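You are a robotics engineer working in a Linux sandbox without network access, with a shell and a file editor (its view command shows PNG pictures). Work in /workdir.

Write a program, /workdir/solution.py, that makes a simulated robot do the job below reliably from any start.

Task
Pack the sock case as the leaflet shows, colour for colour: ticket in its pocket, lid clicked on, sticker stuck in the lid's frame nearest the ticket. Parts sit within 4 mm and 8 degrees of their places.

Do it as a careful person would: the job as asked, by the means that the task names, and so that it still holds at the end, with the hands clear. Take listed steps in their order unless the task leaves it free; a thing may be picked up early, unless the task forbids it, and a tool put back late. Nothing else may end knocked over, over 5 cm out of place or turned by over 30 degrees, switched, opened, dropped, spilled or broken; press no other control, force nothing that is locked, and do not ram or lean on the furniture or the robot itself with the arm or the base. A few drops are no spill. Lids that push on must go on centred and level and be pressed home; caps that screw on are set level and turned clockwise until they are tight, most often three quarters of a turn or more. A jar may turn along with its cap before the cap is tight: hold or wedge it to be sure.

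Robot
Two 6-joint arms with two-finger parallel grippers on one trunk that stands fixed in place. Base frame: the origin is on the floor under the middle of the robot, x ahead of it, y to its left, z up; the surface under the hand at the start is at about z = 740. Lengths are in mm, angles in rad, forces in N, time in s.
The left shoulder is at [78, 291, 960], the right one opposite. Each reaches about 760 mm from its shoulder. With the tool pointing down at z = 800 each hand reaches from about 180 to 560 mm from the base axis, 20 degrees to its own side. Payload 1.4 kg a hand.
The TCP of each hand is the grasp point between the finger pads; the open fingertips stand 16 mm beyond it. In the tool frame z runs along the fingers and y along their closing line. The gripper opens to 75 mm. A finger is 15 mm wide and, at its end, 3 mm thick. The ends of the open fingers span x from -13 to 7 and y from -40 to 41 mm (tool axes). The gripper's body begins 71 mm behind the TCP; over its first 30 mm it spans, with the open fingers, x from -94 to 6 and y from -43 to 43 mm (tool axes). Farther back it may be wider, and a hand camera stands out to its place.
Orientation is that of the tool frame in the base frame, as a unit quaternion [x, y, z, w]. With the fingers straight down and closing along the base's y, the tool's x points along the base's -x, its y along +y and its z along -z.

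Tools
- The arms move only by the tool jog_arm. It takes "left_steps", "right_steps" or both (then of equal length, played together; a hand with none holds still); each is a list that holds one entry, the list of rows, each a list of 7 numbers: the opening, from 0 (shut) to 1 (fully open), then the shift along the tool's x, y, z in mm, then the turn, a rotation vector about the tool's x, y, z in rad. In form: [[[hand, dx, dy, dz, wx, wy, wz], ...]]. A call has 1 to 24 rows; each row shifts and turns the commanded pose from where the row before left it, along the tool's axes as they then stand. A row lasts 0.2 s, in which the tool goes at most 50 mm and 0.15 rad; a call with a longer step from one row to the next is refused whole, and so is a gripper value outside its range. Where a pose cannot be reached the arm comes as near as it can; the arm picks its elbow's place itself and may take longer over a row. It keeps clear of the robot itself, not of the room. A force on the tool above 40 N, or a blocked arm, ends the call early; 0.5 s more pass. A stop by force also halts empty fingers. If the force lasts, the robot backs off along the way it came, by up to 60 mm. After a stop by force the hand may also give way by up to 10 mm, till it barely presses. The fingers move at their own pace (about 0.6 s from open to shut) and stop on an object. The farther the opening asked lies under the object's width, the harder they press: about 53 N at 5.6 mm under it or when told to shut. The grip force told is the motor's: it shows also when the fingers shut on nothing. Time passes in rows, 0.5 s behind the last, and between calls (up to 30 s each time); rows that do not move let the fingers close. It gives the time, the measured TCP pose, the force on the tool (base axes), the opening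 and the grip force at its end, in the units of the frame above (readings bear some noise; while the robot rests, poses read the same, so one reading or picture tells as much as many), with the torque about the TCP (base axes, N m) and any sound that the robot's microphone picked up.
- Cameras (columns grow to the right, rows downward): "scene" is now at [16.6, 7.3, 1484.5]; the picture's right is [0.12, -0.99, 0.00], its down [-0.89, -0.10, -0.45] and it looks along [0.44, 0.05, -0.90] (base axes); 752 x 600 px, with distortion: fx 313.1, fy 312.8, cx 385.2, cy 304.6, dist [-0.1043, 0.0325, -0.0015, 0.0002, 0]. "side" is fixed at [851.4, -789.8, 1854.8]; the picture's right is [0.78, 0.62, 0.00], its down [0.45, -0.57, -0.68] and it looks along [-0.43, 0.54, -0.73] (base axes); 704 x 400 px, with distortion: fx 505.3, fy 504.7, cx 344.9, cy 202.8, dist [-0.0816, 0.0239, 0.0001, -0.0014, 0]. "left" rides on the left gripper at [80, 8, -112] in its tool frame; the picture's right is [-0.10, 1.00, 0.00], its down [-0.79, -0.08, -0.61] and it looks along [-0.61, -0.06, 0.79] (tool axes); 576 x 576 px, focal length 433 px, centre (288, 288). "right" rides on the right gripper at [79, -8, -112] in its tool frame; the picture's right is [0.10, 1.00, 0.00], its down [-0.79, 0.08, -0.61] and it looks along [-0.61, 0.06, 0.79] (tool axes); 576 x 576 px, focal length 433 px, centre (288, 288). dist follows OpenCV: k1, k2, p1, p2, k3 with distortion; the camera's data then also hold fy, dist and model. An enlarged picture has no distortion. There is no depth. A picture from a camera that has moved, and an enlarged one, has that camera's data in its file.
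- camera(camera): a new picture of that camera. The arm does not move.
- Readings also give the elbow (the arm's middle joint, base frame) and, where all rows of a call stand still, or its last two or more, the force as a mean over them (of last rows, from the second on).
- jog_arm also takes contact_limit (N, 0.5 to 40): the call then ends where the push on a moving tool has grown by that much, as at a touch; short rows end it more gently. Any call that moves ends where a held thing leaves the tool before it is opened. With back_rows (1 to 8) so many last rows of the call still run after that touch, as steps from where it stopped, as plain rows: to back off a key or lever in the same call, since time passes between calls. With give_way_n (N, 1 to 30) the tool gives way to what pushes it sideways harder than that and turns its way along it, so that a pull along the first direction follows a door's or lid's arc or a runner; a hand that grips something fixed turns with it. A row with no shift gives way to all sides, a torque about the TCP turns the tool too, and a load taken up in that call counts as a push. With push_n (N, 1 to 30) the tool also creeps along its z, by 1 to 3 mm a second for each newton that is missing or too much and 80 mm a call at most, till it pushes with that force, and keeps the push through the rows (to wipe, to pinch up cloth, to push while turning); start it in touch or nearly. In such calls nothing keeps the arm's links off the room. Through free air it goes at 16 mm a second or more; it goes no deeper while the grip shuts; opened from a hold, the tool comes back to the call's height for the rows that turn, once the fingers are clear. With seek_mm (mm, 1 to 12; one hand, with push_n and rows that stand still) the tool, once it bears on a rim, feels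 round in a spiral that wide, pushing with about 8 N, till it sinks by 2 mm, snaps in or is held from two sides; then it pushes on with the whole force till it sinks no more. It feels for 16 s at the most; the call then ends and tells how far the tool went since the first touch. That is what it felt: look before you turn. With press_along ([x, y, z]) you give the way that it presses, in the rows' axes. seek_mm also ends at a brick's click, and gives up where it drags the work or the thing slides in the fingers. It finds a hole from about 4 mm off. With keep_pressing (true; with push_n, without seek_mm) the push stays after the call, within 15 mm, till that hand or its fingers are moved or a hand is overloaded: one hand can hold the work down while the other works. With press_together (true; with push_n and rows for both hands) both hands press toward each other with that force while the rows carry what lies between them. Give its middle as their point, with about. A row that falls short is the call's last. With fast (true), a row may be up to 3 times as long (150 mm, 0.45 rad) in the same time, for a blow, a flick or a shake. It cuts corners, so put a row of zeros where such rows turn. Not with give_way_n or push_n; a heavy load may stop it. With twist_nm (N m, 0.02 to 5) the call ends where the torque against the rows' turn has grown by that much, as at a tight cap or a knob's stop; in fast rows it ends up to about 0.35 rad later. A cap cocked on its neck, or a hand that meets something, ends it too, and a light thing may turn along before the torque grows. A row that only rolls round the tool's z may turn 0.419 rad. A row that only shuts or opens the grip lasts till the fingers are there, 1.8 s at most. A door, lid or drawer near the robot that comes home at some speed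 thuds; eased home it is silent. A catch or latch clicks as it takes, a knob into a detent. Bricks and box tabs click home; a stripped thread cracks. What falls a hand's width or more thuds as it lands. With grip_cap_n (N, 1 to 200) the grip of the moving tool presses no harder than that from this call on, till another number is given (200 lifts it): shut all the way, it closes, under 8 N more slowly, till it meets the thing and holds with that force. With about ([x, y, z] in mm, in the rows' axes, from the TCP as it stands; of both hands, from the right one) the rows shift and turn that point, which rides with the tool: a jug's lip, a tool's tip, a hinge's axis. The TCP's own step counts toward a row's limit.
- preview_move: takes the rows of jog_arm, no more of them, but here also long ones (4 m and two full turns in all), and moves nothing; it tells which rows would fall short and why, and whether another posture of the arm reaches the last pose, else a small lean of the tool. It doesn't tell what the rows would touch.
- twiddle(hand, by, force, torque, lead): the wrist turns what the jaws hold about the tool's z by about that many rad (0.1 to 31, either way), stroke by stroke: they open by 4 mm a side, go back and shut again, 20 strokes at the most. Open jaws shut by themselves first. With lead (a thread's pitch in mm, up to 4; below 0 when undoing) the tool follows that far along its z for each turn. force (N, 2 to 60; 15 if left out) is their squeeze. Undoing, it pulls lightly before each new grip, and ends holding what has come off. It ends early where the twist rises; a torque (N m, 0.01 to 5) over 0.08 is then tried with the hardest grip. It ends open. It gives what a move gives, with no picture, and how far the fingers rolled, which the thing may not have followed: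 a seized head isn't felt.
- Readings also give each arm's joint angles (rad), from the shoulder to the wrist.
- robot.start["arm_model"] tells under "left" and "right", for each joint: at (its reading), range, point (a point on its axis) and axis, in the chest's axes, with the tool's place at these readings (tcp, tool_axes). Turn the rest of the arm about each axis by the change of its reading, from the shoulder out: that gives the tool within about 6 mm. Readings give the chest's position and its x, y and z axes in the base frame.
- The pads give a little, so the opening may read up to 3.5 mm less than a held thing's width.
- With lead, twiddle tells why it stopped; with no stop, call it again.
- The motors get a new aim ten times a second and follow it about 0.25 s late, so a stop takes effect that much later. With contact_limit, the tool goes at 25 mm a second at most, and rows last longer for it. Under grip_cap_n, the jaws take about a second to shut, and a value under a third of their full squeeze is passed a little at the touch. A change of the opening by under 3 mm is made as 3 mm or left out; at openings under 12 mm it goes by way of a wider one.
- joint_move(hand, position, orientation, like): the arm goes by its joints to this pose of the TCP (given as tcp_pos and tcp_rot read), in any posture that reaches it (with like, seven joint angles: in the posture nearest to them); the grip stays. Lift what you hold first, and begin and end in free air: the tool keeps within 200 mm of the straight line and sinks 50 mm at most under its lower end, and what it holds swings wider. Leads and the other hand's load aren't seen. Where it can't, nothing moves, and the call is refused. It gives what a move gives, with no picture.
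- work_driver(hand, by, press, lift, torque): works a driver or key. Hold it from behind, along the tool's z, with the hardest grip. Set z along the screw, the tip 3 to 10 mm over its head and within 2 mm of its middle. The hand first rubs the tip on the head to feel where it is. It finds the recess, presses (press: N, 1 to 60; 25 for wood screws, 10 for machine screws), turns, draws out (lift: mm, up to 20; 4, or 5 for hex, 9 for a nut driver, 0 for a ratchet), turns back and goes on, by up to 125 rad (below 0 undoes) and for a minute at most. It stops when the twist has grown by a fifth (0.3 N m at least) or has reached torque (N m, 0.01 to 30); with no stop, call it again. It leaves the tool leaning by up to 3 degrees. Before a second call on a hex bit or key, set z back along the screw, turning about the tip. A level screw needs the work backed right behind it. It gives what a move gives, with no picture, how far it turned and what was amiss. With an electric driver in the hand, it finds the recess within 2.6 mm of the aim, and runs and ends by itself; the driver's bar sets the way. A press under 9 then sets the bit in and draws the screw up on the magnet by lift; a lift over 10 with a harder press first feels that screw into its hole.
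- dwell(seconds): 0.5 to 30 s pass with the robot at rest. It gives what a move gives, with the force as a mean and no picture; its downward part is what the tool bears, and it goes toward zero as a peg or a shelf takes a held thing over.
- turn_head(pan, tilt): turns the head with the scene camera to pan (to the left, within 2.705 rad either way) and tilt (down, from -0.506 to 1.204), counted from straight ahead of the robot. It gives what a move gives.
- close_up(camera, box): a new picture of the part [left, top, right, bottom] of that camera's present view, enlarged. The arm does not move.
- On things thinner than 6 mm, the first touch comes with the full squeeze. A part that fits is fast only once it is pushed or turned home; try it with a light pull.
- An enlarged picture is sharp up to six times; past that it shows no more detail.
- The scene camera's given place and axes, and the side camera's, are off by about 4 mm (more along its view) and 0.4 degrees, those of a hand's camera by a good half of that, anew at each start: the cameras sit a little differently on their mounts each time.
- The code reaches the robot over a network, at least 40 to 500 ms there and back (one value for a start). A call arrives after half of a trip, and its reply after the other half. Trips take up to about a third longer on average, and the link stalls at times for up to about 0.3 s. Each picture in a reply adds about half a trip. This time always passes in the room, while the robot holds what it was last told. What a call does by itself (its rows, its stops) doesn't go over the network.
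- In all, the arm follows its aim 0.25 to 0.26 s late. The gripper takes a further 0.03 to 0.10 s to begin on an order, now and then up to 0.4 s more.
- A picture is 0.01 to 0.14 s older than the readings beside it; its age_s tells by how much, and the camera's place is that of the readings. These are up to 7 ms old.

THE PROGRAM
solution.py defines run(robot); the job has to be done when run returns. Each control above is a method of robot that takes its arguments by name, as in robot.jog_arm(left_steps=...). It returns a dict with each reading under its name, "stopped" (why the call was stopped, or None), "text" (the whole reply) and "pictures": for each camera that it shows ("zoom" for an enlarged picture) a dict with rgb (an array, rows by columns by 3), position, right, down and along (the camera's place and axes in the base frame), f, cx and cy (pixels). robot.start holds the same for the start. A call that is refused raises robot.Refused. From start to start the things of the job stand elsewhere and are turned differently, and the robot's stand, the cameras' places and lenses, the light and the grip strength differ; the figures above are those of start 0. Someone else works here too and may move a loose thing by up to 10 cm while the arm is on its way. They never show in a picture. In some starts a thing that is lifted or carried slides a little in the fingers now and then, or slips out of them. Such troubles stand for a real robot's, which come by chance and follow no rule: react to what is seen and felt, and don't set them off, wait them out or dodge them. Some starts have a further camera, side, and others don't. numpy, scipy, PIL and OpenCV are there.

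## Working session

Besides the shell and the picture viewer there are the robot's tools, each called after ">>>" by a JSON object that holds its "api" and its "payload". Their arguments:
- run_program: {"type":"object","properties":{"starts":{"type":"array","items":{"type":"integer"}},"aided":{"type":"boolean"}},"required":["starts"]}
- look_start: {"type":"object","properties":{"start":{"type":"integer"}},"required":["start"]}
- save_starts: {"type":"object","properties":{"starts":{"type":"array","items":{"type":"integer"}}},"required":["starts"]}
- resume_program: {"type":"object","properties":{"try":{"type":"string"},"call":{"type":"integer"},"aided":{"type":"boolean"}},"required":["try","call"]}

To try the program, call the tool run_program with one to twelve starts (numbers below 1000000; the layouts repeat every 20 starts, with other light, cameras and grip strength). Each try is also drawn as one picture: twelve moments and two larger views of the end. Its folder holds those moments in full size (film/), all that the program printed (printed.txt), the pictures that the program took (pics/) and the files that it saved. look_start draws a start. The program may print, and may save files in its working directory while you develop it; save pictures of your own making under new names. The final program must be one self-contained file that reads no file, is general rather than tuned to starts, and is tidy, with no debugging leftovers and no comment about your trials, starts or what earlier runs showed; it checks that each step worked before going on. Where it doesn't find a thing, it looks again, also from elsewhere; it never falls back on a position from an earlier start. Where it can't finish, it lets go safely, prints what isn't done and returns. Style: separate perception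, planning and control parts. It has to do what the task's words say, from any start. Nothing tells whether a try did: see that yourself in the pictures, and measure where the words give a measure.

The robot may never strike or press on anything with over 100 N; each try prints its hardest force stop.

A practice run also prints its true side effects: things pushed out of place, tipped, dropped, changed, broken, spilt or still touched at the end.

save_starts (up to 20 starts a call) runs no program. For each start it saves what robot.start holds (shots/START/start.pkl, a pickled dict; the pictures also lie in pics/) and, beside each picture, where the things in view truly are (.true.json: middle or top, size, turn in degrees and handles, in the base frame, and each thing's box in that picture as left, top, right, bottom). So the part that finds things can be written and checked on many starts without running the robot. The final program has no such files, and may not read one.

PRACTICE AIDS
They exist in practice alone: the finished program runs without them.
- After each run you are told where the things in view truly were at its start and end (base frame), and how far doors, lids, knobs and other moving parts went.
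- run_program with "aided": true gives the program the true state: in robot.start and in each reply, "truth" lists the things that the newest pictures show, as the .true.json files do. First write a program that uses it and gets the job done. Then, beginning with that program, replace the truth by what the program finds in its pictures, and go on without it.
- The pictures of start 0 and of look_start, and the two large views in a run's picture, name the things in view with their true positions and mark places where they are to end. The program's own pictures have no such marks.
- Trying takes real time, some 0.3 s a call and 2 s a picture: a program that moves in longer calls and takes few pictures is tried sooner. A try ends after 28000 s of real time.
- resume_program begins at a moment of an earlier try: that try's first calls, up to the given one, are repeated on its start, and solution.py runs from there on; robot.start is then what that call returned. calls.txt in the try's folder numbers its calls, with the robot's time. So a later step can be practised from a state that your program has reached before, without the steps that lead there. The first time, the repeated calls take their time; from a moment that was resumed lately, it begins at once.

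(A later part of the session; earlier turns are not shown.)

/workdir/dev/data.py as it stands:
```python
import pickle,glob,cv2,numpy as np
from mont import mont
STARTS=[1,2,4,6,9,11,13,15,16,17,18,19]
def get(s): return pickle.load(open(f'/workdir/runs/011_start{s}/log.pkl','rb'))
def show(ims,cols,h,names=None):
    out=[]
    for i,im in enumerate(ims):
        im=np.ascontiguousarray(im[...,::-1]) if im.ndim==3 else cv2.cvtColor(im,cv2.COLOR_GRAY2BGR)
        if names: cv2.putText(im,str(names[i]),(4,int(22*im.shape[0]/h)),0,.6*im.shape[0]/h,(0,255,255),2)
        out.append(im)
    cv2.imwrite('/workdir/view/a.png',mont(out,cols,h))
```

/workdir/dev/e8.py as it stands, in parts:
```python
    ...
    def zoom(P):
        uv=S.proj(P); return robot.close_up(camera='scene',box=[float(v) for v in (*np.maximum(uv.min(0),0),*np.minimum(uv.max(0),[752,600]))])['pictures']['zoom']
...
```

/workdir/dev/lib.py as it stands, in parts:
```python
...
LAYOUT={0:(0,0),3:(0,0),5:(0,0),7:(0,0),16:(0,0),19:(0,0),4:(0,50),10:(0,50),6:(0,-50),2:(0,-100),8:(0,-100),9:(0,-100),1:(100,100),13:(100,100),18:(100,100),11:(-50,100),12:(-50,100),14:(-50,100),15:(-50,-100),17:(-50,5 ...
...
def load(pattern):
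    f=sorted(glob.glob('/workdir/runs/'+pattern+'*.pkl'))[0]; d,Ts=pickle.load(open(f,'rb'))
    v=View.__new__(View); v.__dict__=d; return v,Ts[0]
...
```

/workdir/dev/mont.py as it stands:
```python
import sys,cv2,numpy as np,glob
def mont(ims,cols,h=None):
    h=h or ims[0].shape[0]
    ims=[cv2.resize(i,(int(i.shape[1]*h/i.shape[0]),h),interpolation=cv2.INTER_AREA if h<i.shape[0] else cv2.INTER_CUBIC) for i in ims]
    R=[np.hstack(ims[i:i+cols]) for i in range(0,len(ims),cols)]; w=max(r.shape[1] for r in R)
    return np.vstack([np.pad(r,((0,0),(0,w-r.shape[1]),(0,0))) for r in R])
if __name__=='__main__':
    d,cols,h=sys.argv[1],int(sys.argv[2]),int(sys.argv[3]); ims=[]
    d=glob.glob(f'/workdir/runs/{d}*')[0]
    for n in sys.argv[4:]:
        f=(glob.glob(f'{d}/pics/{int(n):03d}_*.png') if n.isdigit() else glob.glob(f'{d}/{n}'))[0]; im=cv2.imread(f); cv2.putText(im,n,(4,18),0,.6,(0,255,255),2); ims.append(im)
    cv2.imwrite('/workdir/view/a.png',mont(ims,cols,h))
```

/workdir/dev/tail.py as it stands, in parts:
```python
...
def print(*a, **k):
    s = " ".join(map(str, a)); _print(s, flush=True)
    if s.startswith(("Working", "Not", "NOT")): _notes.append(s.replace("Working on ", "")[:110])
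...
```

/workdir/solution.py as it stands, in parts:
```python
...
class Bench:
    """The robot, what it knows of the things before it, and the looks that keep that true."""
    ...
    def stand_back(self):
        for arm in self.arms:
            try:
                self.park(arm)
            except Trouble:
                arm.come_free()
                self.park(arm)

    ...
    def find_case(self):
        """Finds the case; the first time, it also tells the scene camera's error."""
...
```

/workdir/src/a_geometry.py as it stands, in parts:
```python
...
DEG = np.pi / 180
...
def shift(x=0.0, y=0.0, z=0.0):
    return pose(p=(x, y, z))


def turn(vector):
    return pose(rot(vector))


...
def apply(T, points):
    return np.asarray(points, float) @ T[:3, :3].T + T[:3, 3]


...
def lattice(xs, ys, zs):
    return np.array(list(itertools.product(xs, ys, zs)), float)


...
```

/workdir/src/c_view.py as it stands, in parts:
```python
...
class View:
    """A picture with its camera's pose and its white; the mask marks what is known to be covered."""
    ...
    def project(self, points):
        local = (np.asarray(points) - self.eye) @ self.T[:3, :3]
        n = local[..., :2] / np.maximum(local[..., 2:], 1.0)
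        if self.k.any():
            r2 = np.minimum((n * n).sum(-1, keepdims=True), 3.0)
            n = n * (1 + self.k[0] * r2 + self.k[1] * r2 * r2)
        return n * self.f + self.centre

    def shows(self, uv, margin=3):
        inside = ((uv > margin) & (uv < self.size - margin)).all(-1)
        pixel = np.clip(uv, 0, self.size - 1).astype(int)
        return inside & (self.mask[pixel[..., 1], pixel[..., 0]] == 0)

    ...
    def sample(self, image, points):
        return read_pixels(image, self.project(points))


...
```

```bash
cd /workdir; grep -v '#D$' src/g_planning.py
```

```text
# =============================================================================================
# Planning
# =============================================================================================


GRIPPER_BODY = np.vstack([
    lattice((-94, -69, -44, -19, 6), (-43, -21, 0, 21, 43), (-71, -101)),
    lattice((-76, -44, -12), (-32, 0, 32), (-130, -165, -200)),
    lattice((30, 60), (-25, 0, 25), (-112,)),
    [(x, y, z) for x, z in ((97, -99), (111, -117), (77, -143)) for y in (-30, 0, 30)]])
FINGERTIP = np.array([-1.5, 0.0, 13.0])
CARD_GAP, RIM_GAP, HANDLE_GAP, STICKER_GAP, ROLL_GAPS = 16.0, 20.0, 34.0, 50.0, (68.0, 58.0)
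DIVIDER_WIDTHS, PAPER_WIDTHS, HANDLE_WIDTHS, ROLL_WIDTHS = (0.45, 4), (-1, 4), (9, 20), (34, 53)
ROLL_GRIP = 12.0
NEAREST_CARD = 196.0  # nearer than this, the robot's body is in the hand's way
SLIDE = 38.0  # as far as a thing can be slid and still count as in its place


def finger_points(gap):
    upper = np.array([(7.3, 26, -52), (8, 36, -70), (-30, 18, -70), (-50, 0, -45)]) + Y * gap / 2
    return np.vstack([finger_corners(gap, 1), finger_corners(gap, -1), upper, upper * [1, -1, 1]])


class Obstacle:
    """A box on a pose, which a radius widens and rounds in plan; fingers may enter a hollow one."""

    def __init__(self, T, half, height, radius=0.0, hollow=False):
        self.T, self.half, self.height = T, np.array(half, float), height
        self.radius, self.hollow = radius, hollow

    def distance(self, points):
        local = apply(inverse(self.T), points)
        dx, dy = np.abs(local[..., 0]) - self.half[0], np.abs(local[..., 1]) - self.half[1]
        plan = (np.hypot(np.maximum(dx, 0), np.maximum(dy, 0)) + np.minimum(np.maximum(dx, dy), 0)
                - self.radius)
        up = np.abs(local[..., 2] - self.height / 2) - self.height / 2
        return np.hypot(np.maximum(plan, 0), np.maximum(up, 0)) + np.minimum(np.maximum(plan, up), 0)


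ROBOT_BODY = [Obstacle(shift(0, 0, 600), (164, 400), 262), Obstacle(shift(0, 0, 850), (60, 50), 700)] + [
    Obstacle(shift(60, y, 850), (0, 0), 160, 64) for y in (-300, 300)]
MAT_TOP = Obstacle(shift(0, 0, 0), (2000, 2000), MAT)


def clearance(poses, points, obstacles, enough=25.0):
    """For each hand pose, the least distance of these tool points from the obstacles."""
    least = np.full(len(poses), enough)
    placed = points @ np.swapaxes(poses[:, :3, :3], 1, 2) + poses[:, None, :3, 3]
    middle, size = placed.mean(1), np.linalg.norm(points - points.mean(0), axis=1).max()
    for obstacle in obstacles:
        near = obstacle.distance(middle) < size + enough
        least[near] = np.minimum(least[near], obstacle.distance(placed[near]).min(1, initial=enough))
    return least


def merit(arm, poses, gap, obstacles, lifts=(0,)):
    """How well an arm takes each hand pose and those straight over it: 1 is easy, 0 is just so."""
    lifted = np.array([raised(poses, lift) for lift in lifts])
    flat, fingers = lifted.reshape(-1, 4, 4), finger_points(gap)
    merits = arm.rough_room(flat) / 0.25 - 1
    near = np.flatnonzero(merits > -1.4)
    q = arm.calibration.joints(flat[near])
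    merits[near] = np.min([
        (arm.kinematics.room(q) - 0.04) / 0.25, (arm.kinematics.spare_reach(q) - 1) / 24,
        (clearance(arm.kinematics.forward(q), np.vstack([GRIPPER_BODY, fingers]), ROBOT_BODY) - 1) / 12,
        (clearance(flat[near], GRIPPER_BODY, obstacles + [MAT_TOP]) - 3) / 15,
        clearance(flat[near], fingers, [o for o in obstacles if not o.hollow]) / 9], 0)
    merits = np.minimum(merits, 1)
    for failed in arm.failures:
        alike = (flat[:, :3, :3] * failed[:3, :3]).sum((1, 2)) > 1 + 2 * np.cos(20 * DEG)
        merits[alike & (np.linalg.norm((flat - failed)[:, :2, 3], axis=1) < 30) & (merits > 0)] *= 0.3
    return merits.reshape(lifted.shape[:-2]).min(0)


def raised(T, height):
    return shift(z=height) @ T


class Move:
    """A way to take a thing from one place to another: the hand's poses at both ends."""

    def __init__(self, score, merit, arm, pick, place):
        self.score, self.merit, self.arm, self.pick, self.place = score, merit, arm, pick, place


def plan_move(arms, picks, places, costs, gaps, lifts, obstacles):
    """The best move, where picks[g] and places[g] hold the hand's possible poses with grasp g."""
    moves, start = [], picks[0][0][:3, 3]
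    for rank, arm in enumerate(sorted(arms, key=lambda arm: np.linalg.norm(arm.kinematics.base - start))):
        ends = []
        for poses, gap, lift in zip((picks, places), gaps, lifts):
            merits = merit(arm, np.asarray(poses), gap, obstacles, (0, lift))
            twist = np.abs(arm.kinematics.solve(np.asarray(poses))[..., 4:]).sum(-1)
            scores = np.where(merits > 0, merits - 0.12 * twist, merits - 9)
            ends.append((scores.max(1), scores.argmax(1), merits))
        (first, i, pick_merits), (second, j, place_merits) = ends
        scores = np.minimum(first, second) + 0.2 * (first + second) - costs - 0.7 * rank
        g = int(scores.argmax())
        moves.append(Move(scores[g], min(pick_merits[g, i[g]], place_merits[g, j[g]]), arm,
                          picks[g][i[g]], places[g][j[g]]))
    return max(moves, key=lambda move: move.score)


def plan_view(arm, target, yaw, distance, obstacles, lowest=880.0):
    """A hand pose, near the given yaw and distance, whose camera looks at the target."""
    sight = np.array([-0.5, 0.0, 0.866])
    poses, costs = [], []
    for swing, pitch, farther in itertools.product((0, -15, 15, -30, 30, -50, 50), range(-20, 41, 5),
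                                                   (0, -30, 40, 80, 130)):
        T = tool(yaw + swing * DEG, pitch * DEG)
        T[:3, 3] = target - T[:3, :3] @ (sight * (distance + farther) + arm.mount[:3, 3])
        poses.append(T)
        costs.append(abs(swing) / 60 + abs(pitch - 10) / 100 + abs(farther) / 200)
    poses = np.array(poses)
    merits = merit(arm, poses, arm.gap, obstacles)
    scores = np.where((merits > 0) & (poses[:, 2, 3] >= lowest), merits - costs, -np.inf)
    return poses[scores.argmax()] if np.isfinite(scores.max()) else None


def top_grasp(top, yaw, pitch, depth):
    """The hand over a point of a thing's top, its fingers' lowest corner that far under it."""
    T = tool(yaw, pitch) @ pose(p=-FINGERTIP)
    return pose(p=top - Z * (depth + apply(T, finger_corners(0, 1)[1:4])[:, 2].min())) @ T


def plan_ridge(arms, holds, depth, source, targets, gap, lifts, obstacles):
    """A move of a thing held across a ridge along its y; holds are (point of the top, end, cost).

    The hand's camera looks along the ridge toward that end.
    """
    picks, places, costs = [], [], []
    for (top, end, cost), pitch in itertools.product(holds, range(-25, 51, 5)):
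        grasp = top_grasp(np.array(top, float), -end * np.pi / 2, pitch * DEG, depth)
        picks.append([source @ grasp])
        places.append([target @ grasp for target in targets])
        costs.append(cost + abs(pitch - 8) / 100)
    return plan_move(arms, picks, places, np.array(costs), (gap, gap), lifts, obstacles)


def either_way(T):
    return [T, T @ turn(Z * np.pi)]


def plan_card(arms, card, source, targets, obstacles):
    """A card is held near the end that the camera looks at."""
    holds = [((0, end * (card.length / 2 - inset), card.height), end, abs(inset - card.insets[0]) / 100)
             for end in (1, -1) for inset in card.insets]
    return plan_ridge(arms, holds, card.depth, source, targets, CARD_GAP, (50, 60), obstacles)


def turned_like(T, other):
    """Of the lid's two poses in one place, the one that is the same way round as the other pose."""
    return T @ turn(Z * np.pi * (T[:3, 0] @ other[:3, 0] < 0))


def plan_lid(arms, source, target, obstacles, lean=0.0):
    """A hand that leans reaches farther; it holds higher up, and has to lift the lid's low edge clear."""
    holds = [((0, along, LID_TOP + HANDLE_HEIGHT), end, abs(along) / 60)
             for end in (1, -1) for along in (0, -15, 15)]
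    return plan_ridge(arms, holds, 15 - 16 * np.sin(lean), source @ tipping(source, lean), [target],
                      HANDLE_GAP, (40 + LID_HALF[0] * np.sin(lean), 45), obstacles)


def tipping(lid, lean):
    """How the fingers of a hand that leans toward the robot tip the lid about its handle."""
    pads = shift(z=LID_TOP + HANDLE_HEIGHT / 2)
    return pads @ turn(-Y * lean * np.sign(lid[0, 0])) @ inverse(pads)


def plan_case_slide(arms, case, goal, obstacles):
    """The case is slid by the rim of a side wall."""
    quarter = turn(Z * np.pi / 2)
    holds = [((side * (CASE_INNER[1] + CASE_OUTER[1]) / 2, along, CASE_RIM), end, abs(along) / 100)
             for side in (1, -1) for end in (1, -1) for along in (0, 30, 55)]
    return plan_ridge(arms, holds, 8, case @ quarter, [goal @ quarter], RIM_GAP, (30, 30), obstacles)


def plan_rack_slide(arms, rack, card, goal, obstacles):
    """The rack is slid by the middle of a divider that stands in it."""
    holds = [((0, 0, card.height), end, 0) for end in (1, -1)]
    return plan_ridge(arms, holds, 22, rack @ card.in_rack, [goal @ card.in_rack], CARD_GAP, (40, 40), obstacles)


def plan_room(arms, case, lid, rack, block, obstacles):
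    """Short slides, as (thing, start, goal), that bring the case's far side and the ticket within reach."""
    slides = []
    if plan_lid(arms, lid, turned_like(case @ shift(z=LID_SEAT), lid), obstacles).merit < 0.3:
        free = POCKET_FRONT - apply(inverse(case), block[:3, 3])[0] - BLOCK_HALF[0]
        nearer = np.clip(free - 10, 0, 28)
        slides.append(("case", case, case @ level(-nearer, -np.sqrt(SLIDE ** 2 - nearer ** 2), 0, -7 * DEG)))
    elif (rack @ TICKET.in_rack)[0, 3] < NEAREST_CARD:
        free = apply(inverse(rack), lid[:3, 3])[0] - LID_HALF[0] - RACK_HALF[0]
        if free < SLIDE + 6:
            slides.append(("lid", lid, shift(SLIDE + 9 - free) @ lid))
        slides.append(("rack", rack, shift(SLIDE) @ rack))
    return slides


def scooping(sticker, tilt, y, z, gap):
    """The hand, tilted from level, with its lower fingertip at y and z of the sticker's frame."""
    sideways = pose(np.array([-X, -Z, -Y]).T)
    return sticker @ shift(0, y, z) @ turn(X * tilt) @ sideways @ shift(0, -gap / 2, -16)


def hand_obstacles(T):
    """The body and the shut fingers of a hand at this pose."""
    return [Obstacle(T @ shift(8, 0, -200), (103, 45), 140), Obstacle(T @ shift(-20, 0, -70), (30, 18), 86)]


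def plan_press(arms, first, last, obstacles):
    """The shut fingertips go to two points and those between them, turned alike."""
    ways = list(itertools.product(range(0, 360, 15), range(0, 46, 5)))
    picks, places = ([[top_grasp(point, yaw * DEG, pitch * DEG, 0)] for yaw, pitch in ways]
                     for point in (first, last))
    return plan_move(arms, picks, places, np.array(ways)[:, 1] / 100, (0, 0), (40, 40), obstacles)


def plan_roll(arms, source, targets, obstacles):
    """A standing roll is held round its top, at one pitch from start to end."""
    pitches = np.arange(-30, 56, 5)
    grasps = np.array([[top_grasp(Z * ROLL_HALF, yaw * DEG, pitch * DEG, 20) for yaw in range(0, 360, 15)]
                       for pitch in pitches])
    places = np.concatenate([pose(p=target) @ grasps for target in targets], 1)
    return plan_move(arms, pose(p=source) @ grasps, places, np.abs(pitches - 5) / 100,
                     ROLL_GAPS, (60, 75), obstacles)


def plan_righting(arm, source, spots, obstacles):
    """Stands a lying roll on one of the spots; if the wrist can't, lays it there so that it then can.

    Returns the move and the roll's pose at its end. Fingers that come askew turn the roll square.
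    """
    ways = np.array(list(itertools.product((0, 180), np.r_[-55:50:5, 50:54], (8, -8, -19))))
    grasps = np.array([[turn(-Y * np.pi / 2) @ top_grasp(X * along + Z * ROLL_RADIUS, (yaw + askew) * DEG, pitch * DEG, 33)
                        for askew in (0, -15, 15)] for yaw, pitch, along in ways])
    places = list(itertools.product(spots, np.arange(0, 360, 15) * DEG))
    standing = np.array([level(*spot, MAT + ROLL_HALF, yaw) for spot, yaw in places])
    laid = np.array([lying((*spot, MAT + ROLL_RADIUS), yaw) for spot, yaw in places])

    def merits(poses):
        twist = np.abs(arm.kinematics.solve(poses)[..., 4:]).sum(-1)
        return merit(arm, poses, arm.FULL_GAP, obstacles, (0, 48)) - 0.02 * twist

    picks, stands = merits(source @ grasps), merits(standing @ grasps[:, :1])
    askew = (picks - (0, 0.4, 0.4)).argmax(1)
    picks = np.take_along_axis(picks, askew[:, None], 1)
    targets, ends = standing, stands
    if np.minimum(picks, stands).max() < 0.3:
        lays = merits(laid @ grasps[:, :1])
        rightable = np.minimum(lays, stands.max(1, keepdims=True))[ways[:, 2] > 0].max(0)
        targets, ends = laid, np.minimum(lays, rightable)
    scores = np.minimum(picks, ends) + 0.1 * (picks + ends) - (0.3 * (askew > 0) - ways[:, 2] / 100)[:, None]
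    g, t = np.unravel_index(scores.argmax(), scores.shape)
    return Move(scores[g, t], min(picks[g, 0], ends[g, t]), arm, source @ grasps[g, askew[g]],
                targets[t] @ grasps[g, 0]), targets[t]


def roll_obstacle(T, hollow=False):
    return Obstacle(pose(p=T[:3, 3] - Z * ROLL_HALF), (0, 0), 2 * ROLL_HALF, ROLL_RADIUS, hollow)
```

```bash
cd /workdir; ls shots | tr '\n' ' '; ls shots/0 shots/0/pics; python3 - <<'EOF'
import json,glob
f=glob.glob('/workdir/shots/0/pics/*scene.true.json')[0]
j=json.load(open(f)); t=j if isinstance(j,list) else j.get('things',j)
print([ (x['name'],x.get('box')) for x in t if 'roll' not in x['name'] and 'divider' not in x['name']])
EOF
```

```text
0 1 10 11 12 13 14 15 16 17 18 19 2 3 4 5 6 7 8 9 shots/0:
pics
start.pkl

shots/0/pics:
000_left.json
000_left.png
000_left.true.json
000_right.json
000_right.png
000_right.true.json
000_scene.json
000_scene.png
000_scene.true.json
000_side.json
000_side.png
000_side.true.json
[('pink ticket', [516, 368, 547, 377])]
```

```bash
cd /workdir/dev; cat > t71.py <<'EOF'
from lib import *
from mont import mont
import os
ims=[]
for k in range(20):
    s=pickle.load(open('/workdir/shots/%d/start.pkl'%k,'rb'))
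    v=View(s['pictures']['scene']); dx,dy=LAYOUT[k]
    c=v.project(np.array([457+dx+200,-10+dy-200,860.]))
    x,y=int(c[0]),int(c[1])
    im=np.pad(v.rgb,((150,150),(150,150),(0,0)))[y+150-85:y+150+75,x+150-70:x+150+150,::-1].copy()
    ims.append(cv2.resize(im,None,fx=1.7,fy=1.7,interpolation=cv2.INTER_CUBIC))
cv2.imwrite('/workdir/view/a.png',mont(ims,5))
EOF
python3 t71.py
```

```text
(no output)
```

View /workdir/view/a.png

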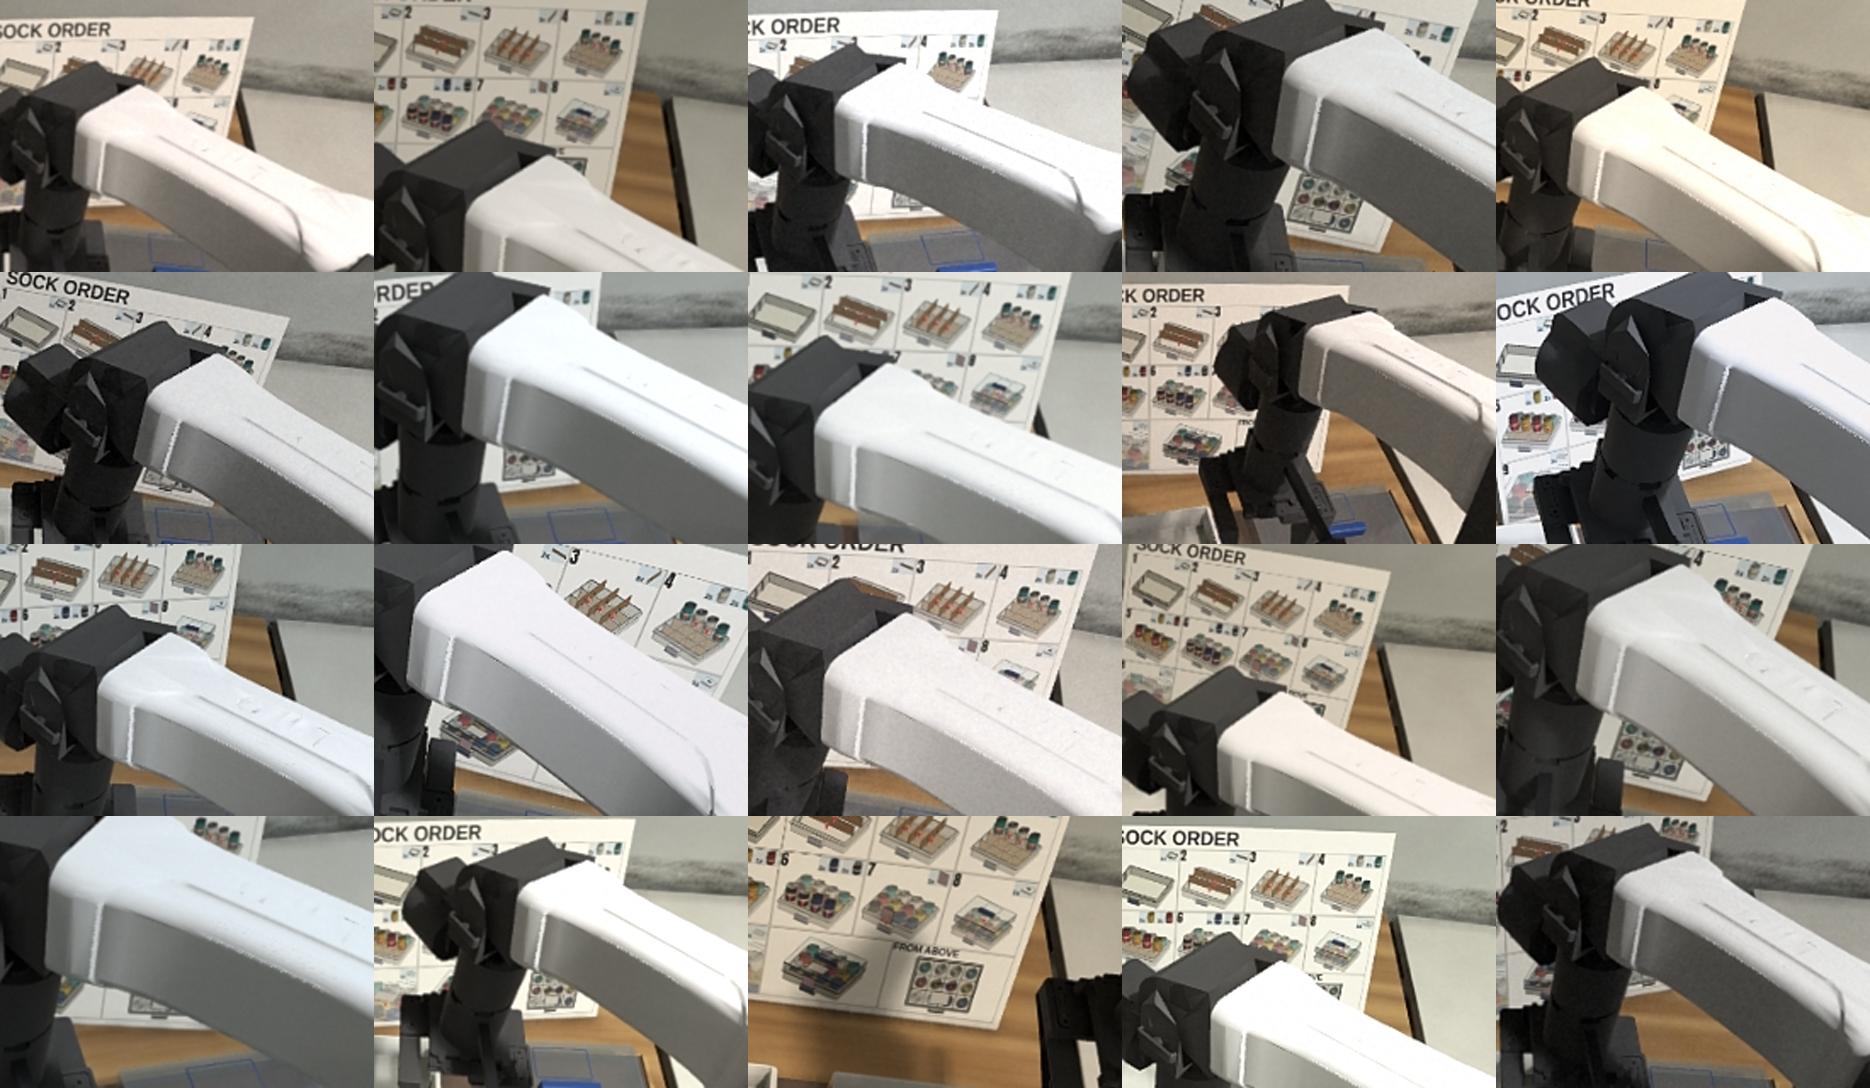

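```bash
cd /workdir; ls runs/043_start101/film; python3 -c "
import cv2,glob
for f in sorted(glob.glob('/workdir/runs/043_start101/film/*.png'))[-3:]: print(f,cv2.imread(f).shape)"; ls -d runs/03[6-9]_* runs/04[03]_* | sed 's/.*start//' | awk '{print $1%20}' | sort -n | uniq -c | tr '\n' ';'
```

```text
00_0s.png
01_52s.png
02_107s.png
03_176s.png
04_280s.png
05_439s.png
06_609s.png
07_798s.png
08_986s.png
09_1215s.png
10_1498s.png
11_1823s.png
/workdir/runs/043_start101/film/09_1215s.png (400, 640, 3)
/workdir/runs/043_start101/film/10_1498s.png (400, 640, 3)
/workdir/runs/043_start101/film/11_1823s.png (400, 640, 3)
      2 0;      5 1;      1 2;      2 3;      1 4;      2 5;      1 6;      2 7;      2 8;      2 9;      1 10;      2 11;      2 12;      3 13;      1 14;      3 15;      2 16;      4 17;      5 18;      2 19;
```

View /workdir/runs/043_start101/film.png

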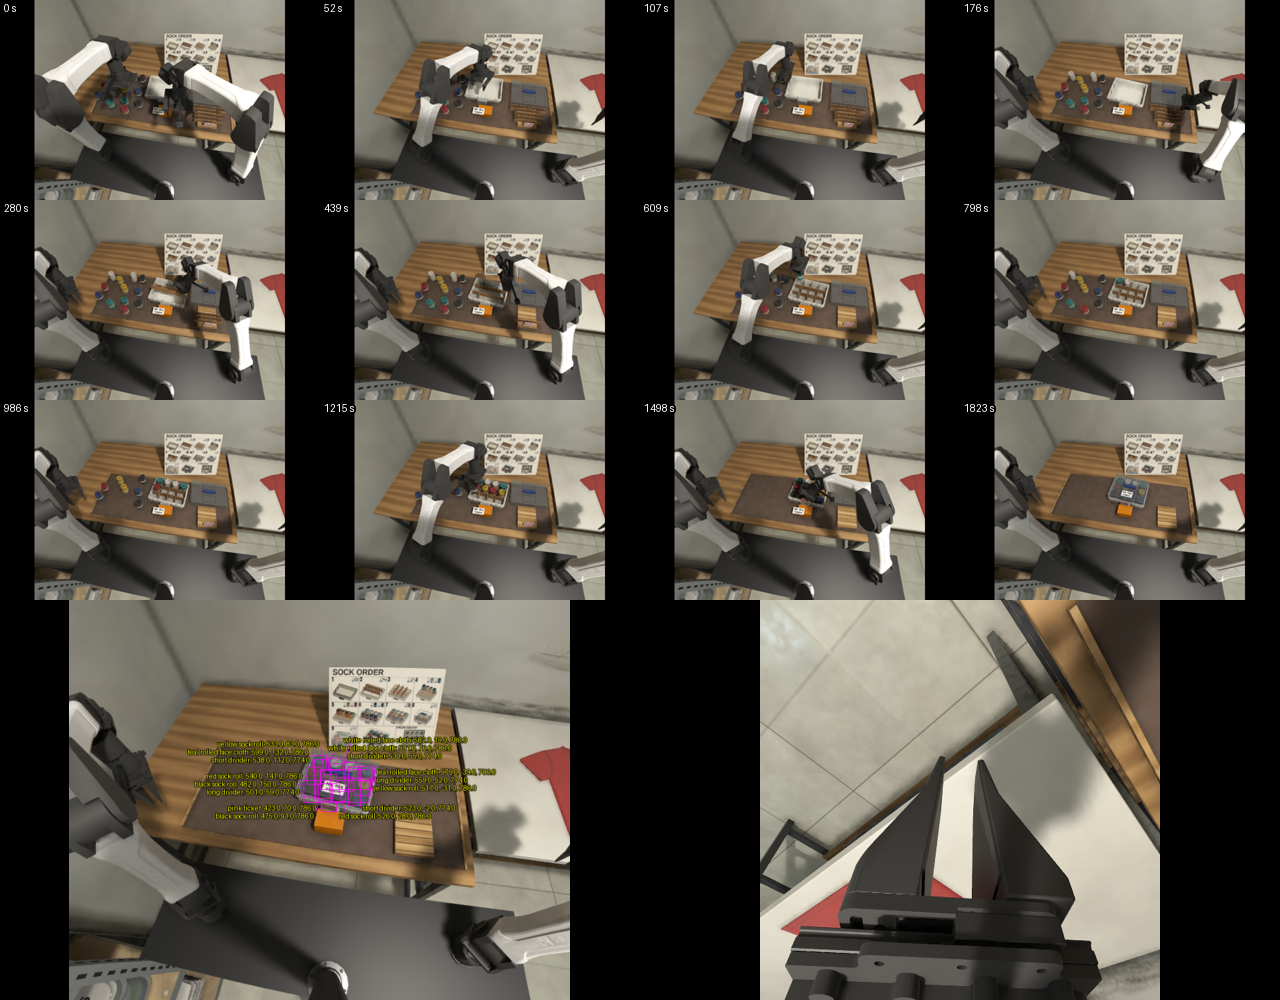

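```bash
cd /workdir/dev; cat > t71.py <<'EOF'
from lib import *
from mont import mont
import os,json
ims=[]
runs=sorted(glob.glob('/workdir/runs/03[6-9]_*')+glob.glob('/workdir/runs/04[013]_*'),reverse=True)
for k in range(20):
    dx,dy=LAYOUT[k]; got=None
    P=np.array([457+dx+165,-10+dy-290,790.])
    for d in runs:
        if int(d.split('start')[1])%20!=k: continue
        fs=sorted(glob.glob(d+'/pics/*zoom.json'),key=lambda f:-int(os.path.basename(f).split('_')[0]))[:25]
        for f in fs:
            j=json.load(open(f)); j['rgb']=cv2.imread(f[:-5]+'.png'); v=View(j)
            uv=v.project(P+lattice((0,),(-60,60),(-20,50)))
            if v.shows(uv).all(): got=v; break
        if got: break
    if not got: print('none',k); ims.append(np.zeros((240,320,3),np.uint8)); continue
    T=shift(*P)@turn(Y*25*DEG)
    g=np.stack([np.zeros((240,320)),*np.meshgrid(np.linspace(80,-80,320),np.linspace(70,-50,240))],-1)
    im=got.sample(got.rgb,apply(T,g)).copy(); cv2.putText(im,str(k),(3,20),0,.7,(0,0,255),2); ims.append(im)
cv2.imwrite('/workdir/view/a.png',mont(ims,5))
EOF
python3 t71.py
```

```text
none 6
```

View /workdir/view/a.png

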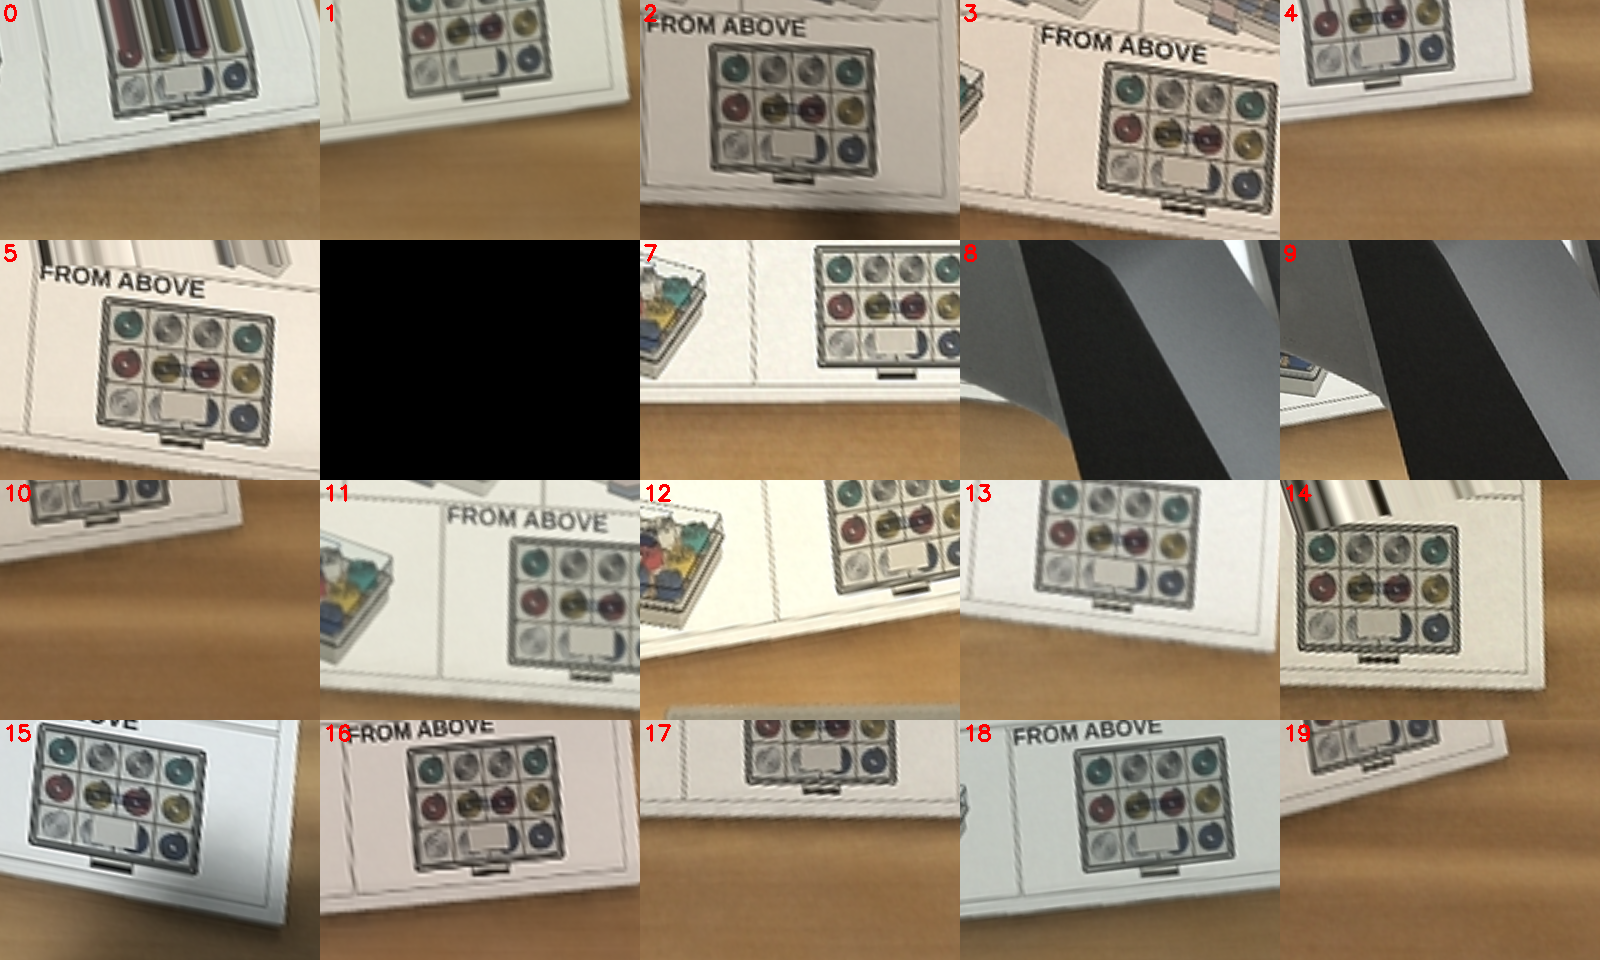

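```bash
cd /workdir; python3 - <<'EOF'
import json,glob
j=json.load(open('/workdir/shots/0/pics/000_side.true.json'))
t=j if isinstance(j,list) else j.get('things',j)
if isinstance(j,dict): print({k:(v if k!='things' else len(v)) for k,v in j.items()})
for x in t[:1]+t[5:8]+t[-1:]: print(x)
EOF
ls view | head -50; ls runs | head -5; ls runs/001*/pics 2>/dev/null | head -20
```

```text
{'time_s': 0.0, 'things': 16}
{'name': 'long divider', 'centre': [346.0, -310.0, 774.0], 'size': [228.0, 2.0, 42.0], 'yaw': -90.0, 'tilt': 0, 'foot_top_z': [753.0, 795.0], 'box': [273, 264, 335, 335]}
{'name': 'pink ticket', 'centre': [221.0, -310.0, 786.0], 'size': [52.0, 2.0, 66.0], 'yaw': -90.0, 'tilt': 0, 'foot_top_z': [753.0, 819.0], 'box': [261, 256, 277, 281]}
{'name': 'teal rolled face cloth', 'centre': [297.0, 288.0, 782.0], 'size': [47.0, 47.0, 66.0], 'yaw': -4.0, 'tilt': 0, 'foot_top_z': [749.0, 815.0], 'box': [411, 150, 427, 173]}
{'name': 'white rolled face cloth', 'centre': [447.0, 164.0, 782.0], 'size': [47.0, 47.0, 66.0], 'yaw': -164.0, 'tilt': 0, 'foot_top_z': [749.0, 815.0], 'box': [431, 192, 448, 217]}
{'name': 'black sock roll', 'centre': [302.0, 176.0, 782.0], 'size': [47.0, 47.0, 66.0], 'yaw': -7.0, 'tilt': 0, 'foot_top_z': [749.0, 815.0], 'box': [393, 170, 409, 194]}
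a.png
b.png
m0.png
m1.png
m2.png
m3.png
m4.png
002_start0
003_start0
004_start0
005_start0
006_start0
```

```bash
cd /workdir; cp solution.py /tmp/final_keep.py; cat src/*.py > solution.py; cat >> solution.py <<'EOF'
def run(robot):
    b=Bench(robot); b.find_case(); b.stand_back()
    for k,(y,z) in enumerate(((-130,930),(-270,930),(-130,830),(-270,830))):
        c=b.scene.whole.project(apply(b.case,(130+(z-740)*0.47,y,z-749)))
        v=robot.close_up(camera="scene",box=[c[0]-45,c[1]-36,c[0]+45,c[1]+36])["pictures"]["zoom"]
        cv2.imwrite("leaf%d.png"%k,v["rgb"][...,::-1])
EOF
```

```text
(no output)
```

>>> {"api": "run_program", "payload": {"starts": [6,8,9], "aided": true}}

```text
start 6: the program ran to its end; ended at 16 s after 13 calls; force stops 0; side effects: none; picture: runs/044_start6/film.png
truly, at the start (base frame, mm): long divider middle [346.0, -360.0, 774.0], turned -90.0 degrees; long divider middle [321.0, -360.0, 774.0], turned -90.0 degrees; short divider middle [296.0, -360.0, 774.0], turned -90.0 degrees; short divider middle [271.0, -360.0, 774.0], turned -90.0 degrees; short divider middle [246.0, -360.0, 774.0], turned -90.0 degrees; pink ticket middle [221.0, -360.0, 786.0], turned -90.0 degrees; teal rolled face cloth middle [320.0, 196.0, 782.0], turned -90.0 degrees; white rolled face cloth middle [425.0, 269.0, 782.0], turned -106.0 degrees; white rolled face cloth middle [510.0, 360.0, 782.0], turned 4.0 degrees; teal rolled face cloth middle [241.0, 220.0, 782.0], turned 16.0 degrees; red sock roll middle [243.0, 139.0, 782.0], turned 165.0 degrees; yellow sock roll middle [319.0, 267.0, 782.0], turned 131.0 degrees; red sock roll middle [415.0, 360.0, 782.0], turned -168.0 degrees; yellow sock roll middle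 [243.0, 295.0, 782.0], turned -171.0 degrees; black sock roll middle [543.0, 111.0, 782.0], turned 157.0 degrees; black sock roll middle [271.0, 29.0, 782.0], turned -46.0 degrees
truly, at the end (base frame, mm): long divider middle [346.0, -360.0, 774.0], turned -90.0 degrees; long divider middle [321.0, -360.0, 774.0], turned -90.0 degrees; short divider middle [296.0, -360.0, 774.0], turned -90.0 degrees; short divider middle [271.0, -360.0, 774.0], turned -90.0 degrees; short divider middle [246.0, -360.0, 774.0], turned -90.0 degrees; pink ticket middle [221.0, -360.0, 786.0], turned -90.0 degrees; teal rolled face cloth middle [320.0, 196.0, 782.0], turned -90.0 degrees; white rolled face cloth middle [425.0, 269.0, 782.0], turned -106.0 degrees; white rolled face cloth middle [510.0, 360.0, 782.0], turned 4.0 degrees; teal rolled face cloth middle [241.0, 220.0, 782.0], turned 16.0 degrees; red sock roll middle [243.0, 139.0, 782.0], turned 165.0 degrees; yellow sock roll middle [319.0, 267.0, 782.0], turned 131.0 degrees; red sock roll middle [415.0, 360.0, 782.0], turned -168.0 degrees; yellow sock roll middle [243.0, 295.0, 782.0], turned -171.0 degrees; black sock roll middle [543.0, 111.0, 782.0], turned 157.0 degrees; black sock roll middle [271.0, 29.0, 782.0], turned -46.0 degrees
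  find case [451.7 -59.8 751.3  -0.2   0.2   0.2] 0.59
  find case [451.7 -59.9 751.3  -0.2   0.2   0.2] 0.6
  find case [451.7 -59.9 751.3  -0.2   0.2   0.2] 0.61

start 8: the program ran to its end; ended at 15 s after 10 calls; force stops 0; side effects: none; picture: runs/044_start8/film.png
truly, at the start (base frame, mm): long divider middle [346.0, -410.0, 774.0], turned -90.0 degrees; long divider middle [321.0, -410.0, 774.0], turned -90.0 degrees; short divider middle [296.0, -410.0, 774.0], turned -90.0 degrees; short divider middle [271.0, -410.0, 774.0], turned -90.0 degrees; short divider middle [246.0, -410.0, 774.0], turned -90.0 degrees; pink ticket middle [221.0, -410.0, 786.0], turned -90.0 degrees; teal rolled face cloth middle [558.0, 59.0, 782.0], turned -65.0 degrees; white rolled face cloth middle [486.0, 58.0, 782.0], turned 97.0 degrees; white rolled face cloth middle [518.0, 321.0, 782.0], turned 57.0 degrees; teal rolled face cloth middle [274.0, 190.0, 782.0], turned -71.0 degrees; red sock roll middle [415.0, 146.0, 782.0], turned 98.0 degrees; yellow sock roll middle [555.0, 230.0, 782.0], turned -20.0 degrees; red sock roll middle [414.0, 327.0, 782.0], turned 27.0 degrees; yellow sock roll middle [479.0, 219.0, 782.0], turned -77.0 degrees; black sock roll middle [275.0, -16.0, 782.0], turned 62.0 degrees; black sock roll middle [301.0, 102.0, 782.0], turned -73.0 degrees
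truly, at the end (base frame, mm): long divider middle [346.0, -410.0, 774.0], turned -90.0 degrees; long divider middle [321.0, -410.0, 774.0], turned -90.0 degrees; short divider middle [296.0, -410.0, 774.0], turned -90.0 degrees; short divider middle [271.0, -410.0, 774.0], turned -90.0 degrees; short divider middle [246.0, -410.0, 774.0], turned -90.0 degrees; pink ticket middle [221.0, -410.0, 786.0], turned -90.0 degrees; teal rolled face cloth middle [558.0, 59.0, 782.0], turned -65.0 degrees; white rolled face cloth middle [486.0, 58.0, 782.0], turned 97.0 degrees; white rolled face cloth middle [518.0, 321.0, 782.0], turned 57.0 degrees; teal rolled face cloth middle [274.0, 190.0, 782.0], turned -71.0 degrees; red sock roll middle [415.0, 146.0, 782.0], turned 98.0 degrees; yellow sock roll middle [555.0, 230.0, 782.0], turned -20.0 degrees; red sock roll middle [414.0, 327.0, 782.0], turned 27.0 degrees; yellow sock roll middle [479.0, 219.0, 782.0], turned -77.0 degrees; black sock roll middle [275.0, -16.0, 782.0], turned 62.0 degrees; black sock roll middle [301.0, 102.0, 782.0], turned -73.0 degrees
  find case [ 452.6 -114.8  741.    -0.     0.3   -0.1] 0.9

start 9: the program ran to its end; ended at 13 s after 10 calls; force stops 0; side effects: none; picture: runs/044_start9/film.png
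truly, at the start (base frame, mm): long divider middle [346.0, -410.0, 774.0], turned -90.0 degrees; long divider middle [321.0, -410.0, 774.0], turned -90.0 degrees; short divider middle [296.0, -410.0, 774.0], turned -90.0 degrees; short divider middle [271.0, -410.0, 774.0], turned -90.0 degrees; short divider middle [246.0, -410.0, 774.0], turned -90.0 degrees; pink ticket middle [221.0, -410.0, 786.0], turned -90.0 degrees; teal rolled face cloth middle [336.0, 142.0, 782.0], turned 50.0 degrees; white rolled face cloth middle [493.0, 175.0, 782.0], turned -11.0 degrees; white rolled face cloth middle [520.0, 324.0, 782.0], turned -103.0 degrees; teal rolled face cloth middle [267.0, 228.0, 782.0], turned -52.0 degrees; red sock roll middle [358.0, 227.0, 782.0], turned 72.0 degrees; yellow sock roll middle [624.0, 239.0, 763.0], turned 97.0 degrees; red sock roll middle [415.0, 310.0, 782.0], turned -168.0 degrees; yellow sock roll middle [257.0, 146.0, 782.0], turned 2.0 degrees; black sock roll middle [556.0, 62.0, 782.0], turned 100.0 degrees; black sock roll middle [265.0, 30.0, 782.0], turned -4.0 degrees
truly, at the end (base frame, mm): long divider middle [346.0, -410.0, 774.0], turned -90.0 degrees; long divider middle [321.0, -410.0, 774.0], turned -90.0 degrees; short divider middle [296.0, -410.0, 774.0], turned -90.0 degrees; short divider middle [271.0, -410.0, 774.0], turned -90.0 degrees; short divider middle [246.0, -410.0, 774.0], turned -90.0 degrees; pink ticket middle [221.0, -410.0, 786.0], turned -90.0 degrees; teal rolled face cloth middle [336.0, 142.0, 782.0], turned 50.0 degrees; white rolled face cloth middle [493.0, 175.0, 782.0], turned -11.0 degrees; white rolled face cloth middle [520.0, 324.0, 782.0], turned -103.0 degrees; teal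 rolled face cloth middle [267.0, 228.0, 782.0], turned -52.0 degrees; red sock roll middle [358.0, 227.0, 782.0], turned 72.0 degrees; yellow sock roll middle [624.0, 239.0, 763.0], turned 97.0 degrees; red sock roll middle [415.0, 310.0, 782.0], turned -168.0 degrees; yellow sock roll middle [257.0, 146.0, 782.0], turned 2.0 degrees; black sock roll middle [556.0, 62.0, 782.0], turned 100.0 degrees; black sock roll middle [265.0, 30.0, 782.0], turned -4.0 degrees
  find case [ 453.  -111.5  743.7   -0.1    0.4    0. ] 0.88
```

```bash
cd /workdir; cp /tmp/final_keep.py solution.py; python3 - <<'EOF'
import sys,cv2; sys.path.insert(0,'/workdir/dev')
from mont import mont
r=lambda s,k: cv2.imread('/workdir/runs/044_start%d/leaf%d.png'%(s,k))
cv2.imwrite('/workdir/view/a.png',mont([r(8,0),r(8,1),r(6,3),r(8,2),r(8,3),r(9,3)],3,520))
EOF
```

```text
(no output)
```

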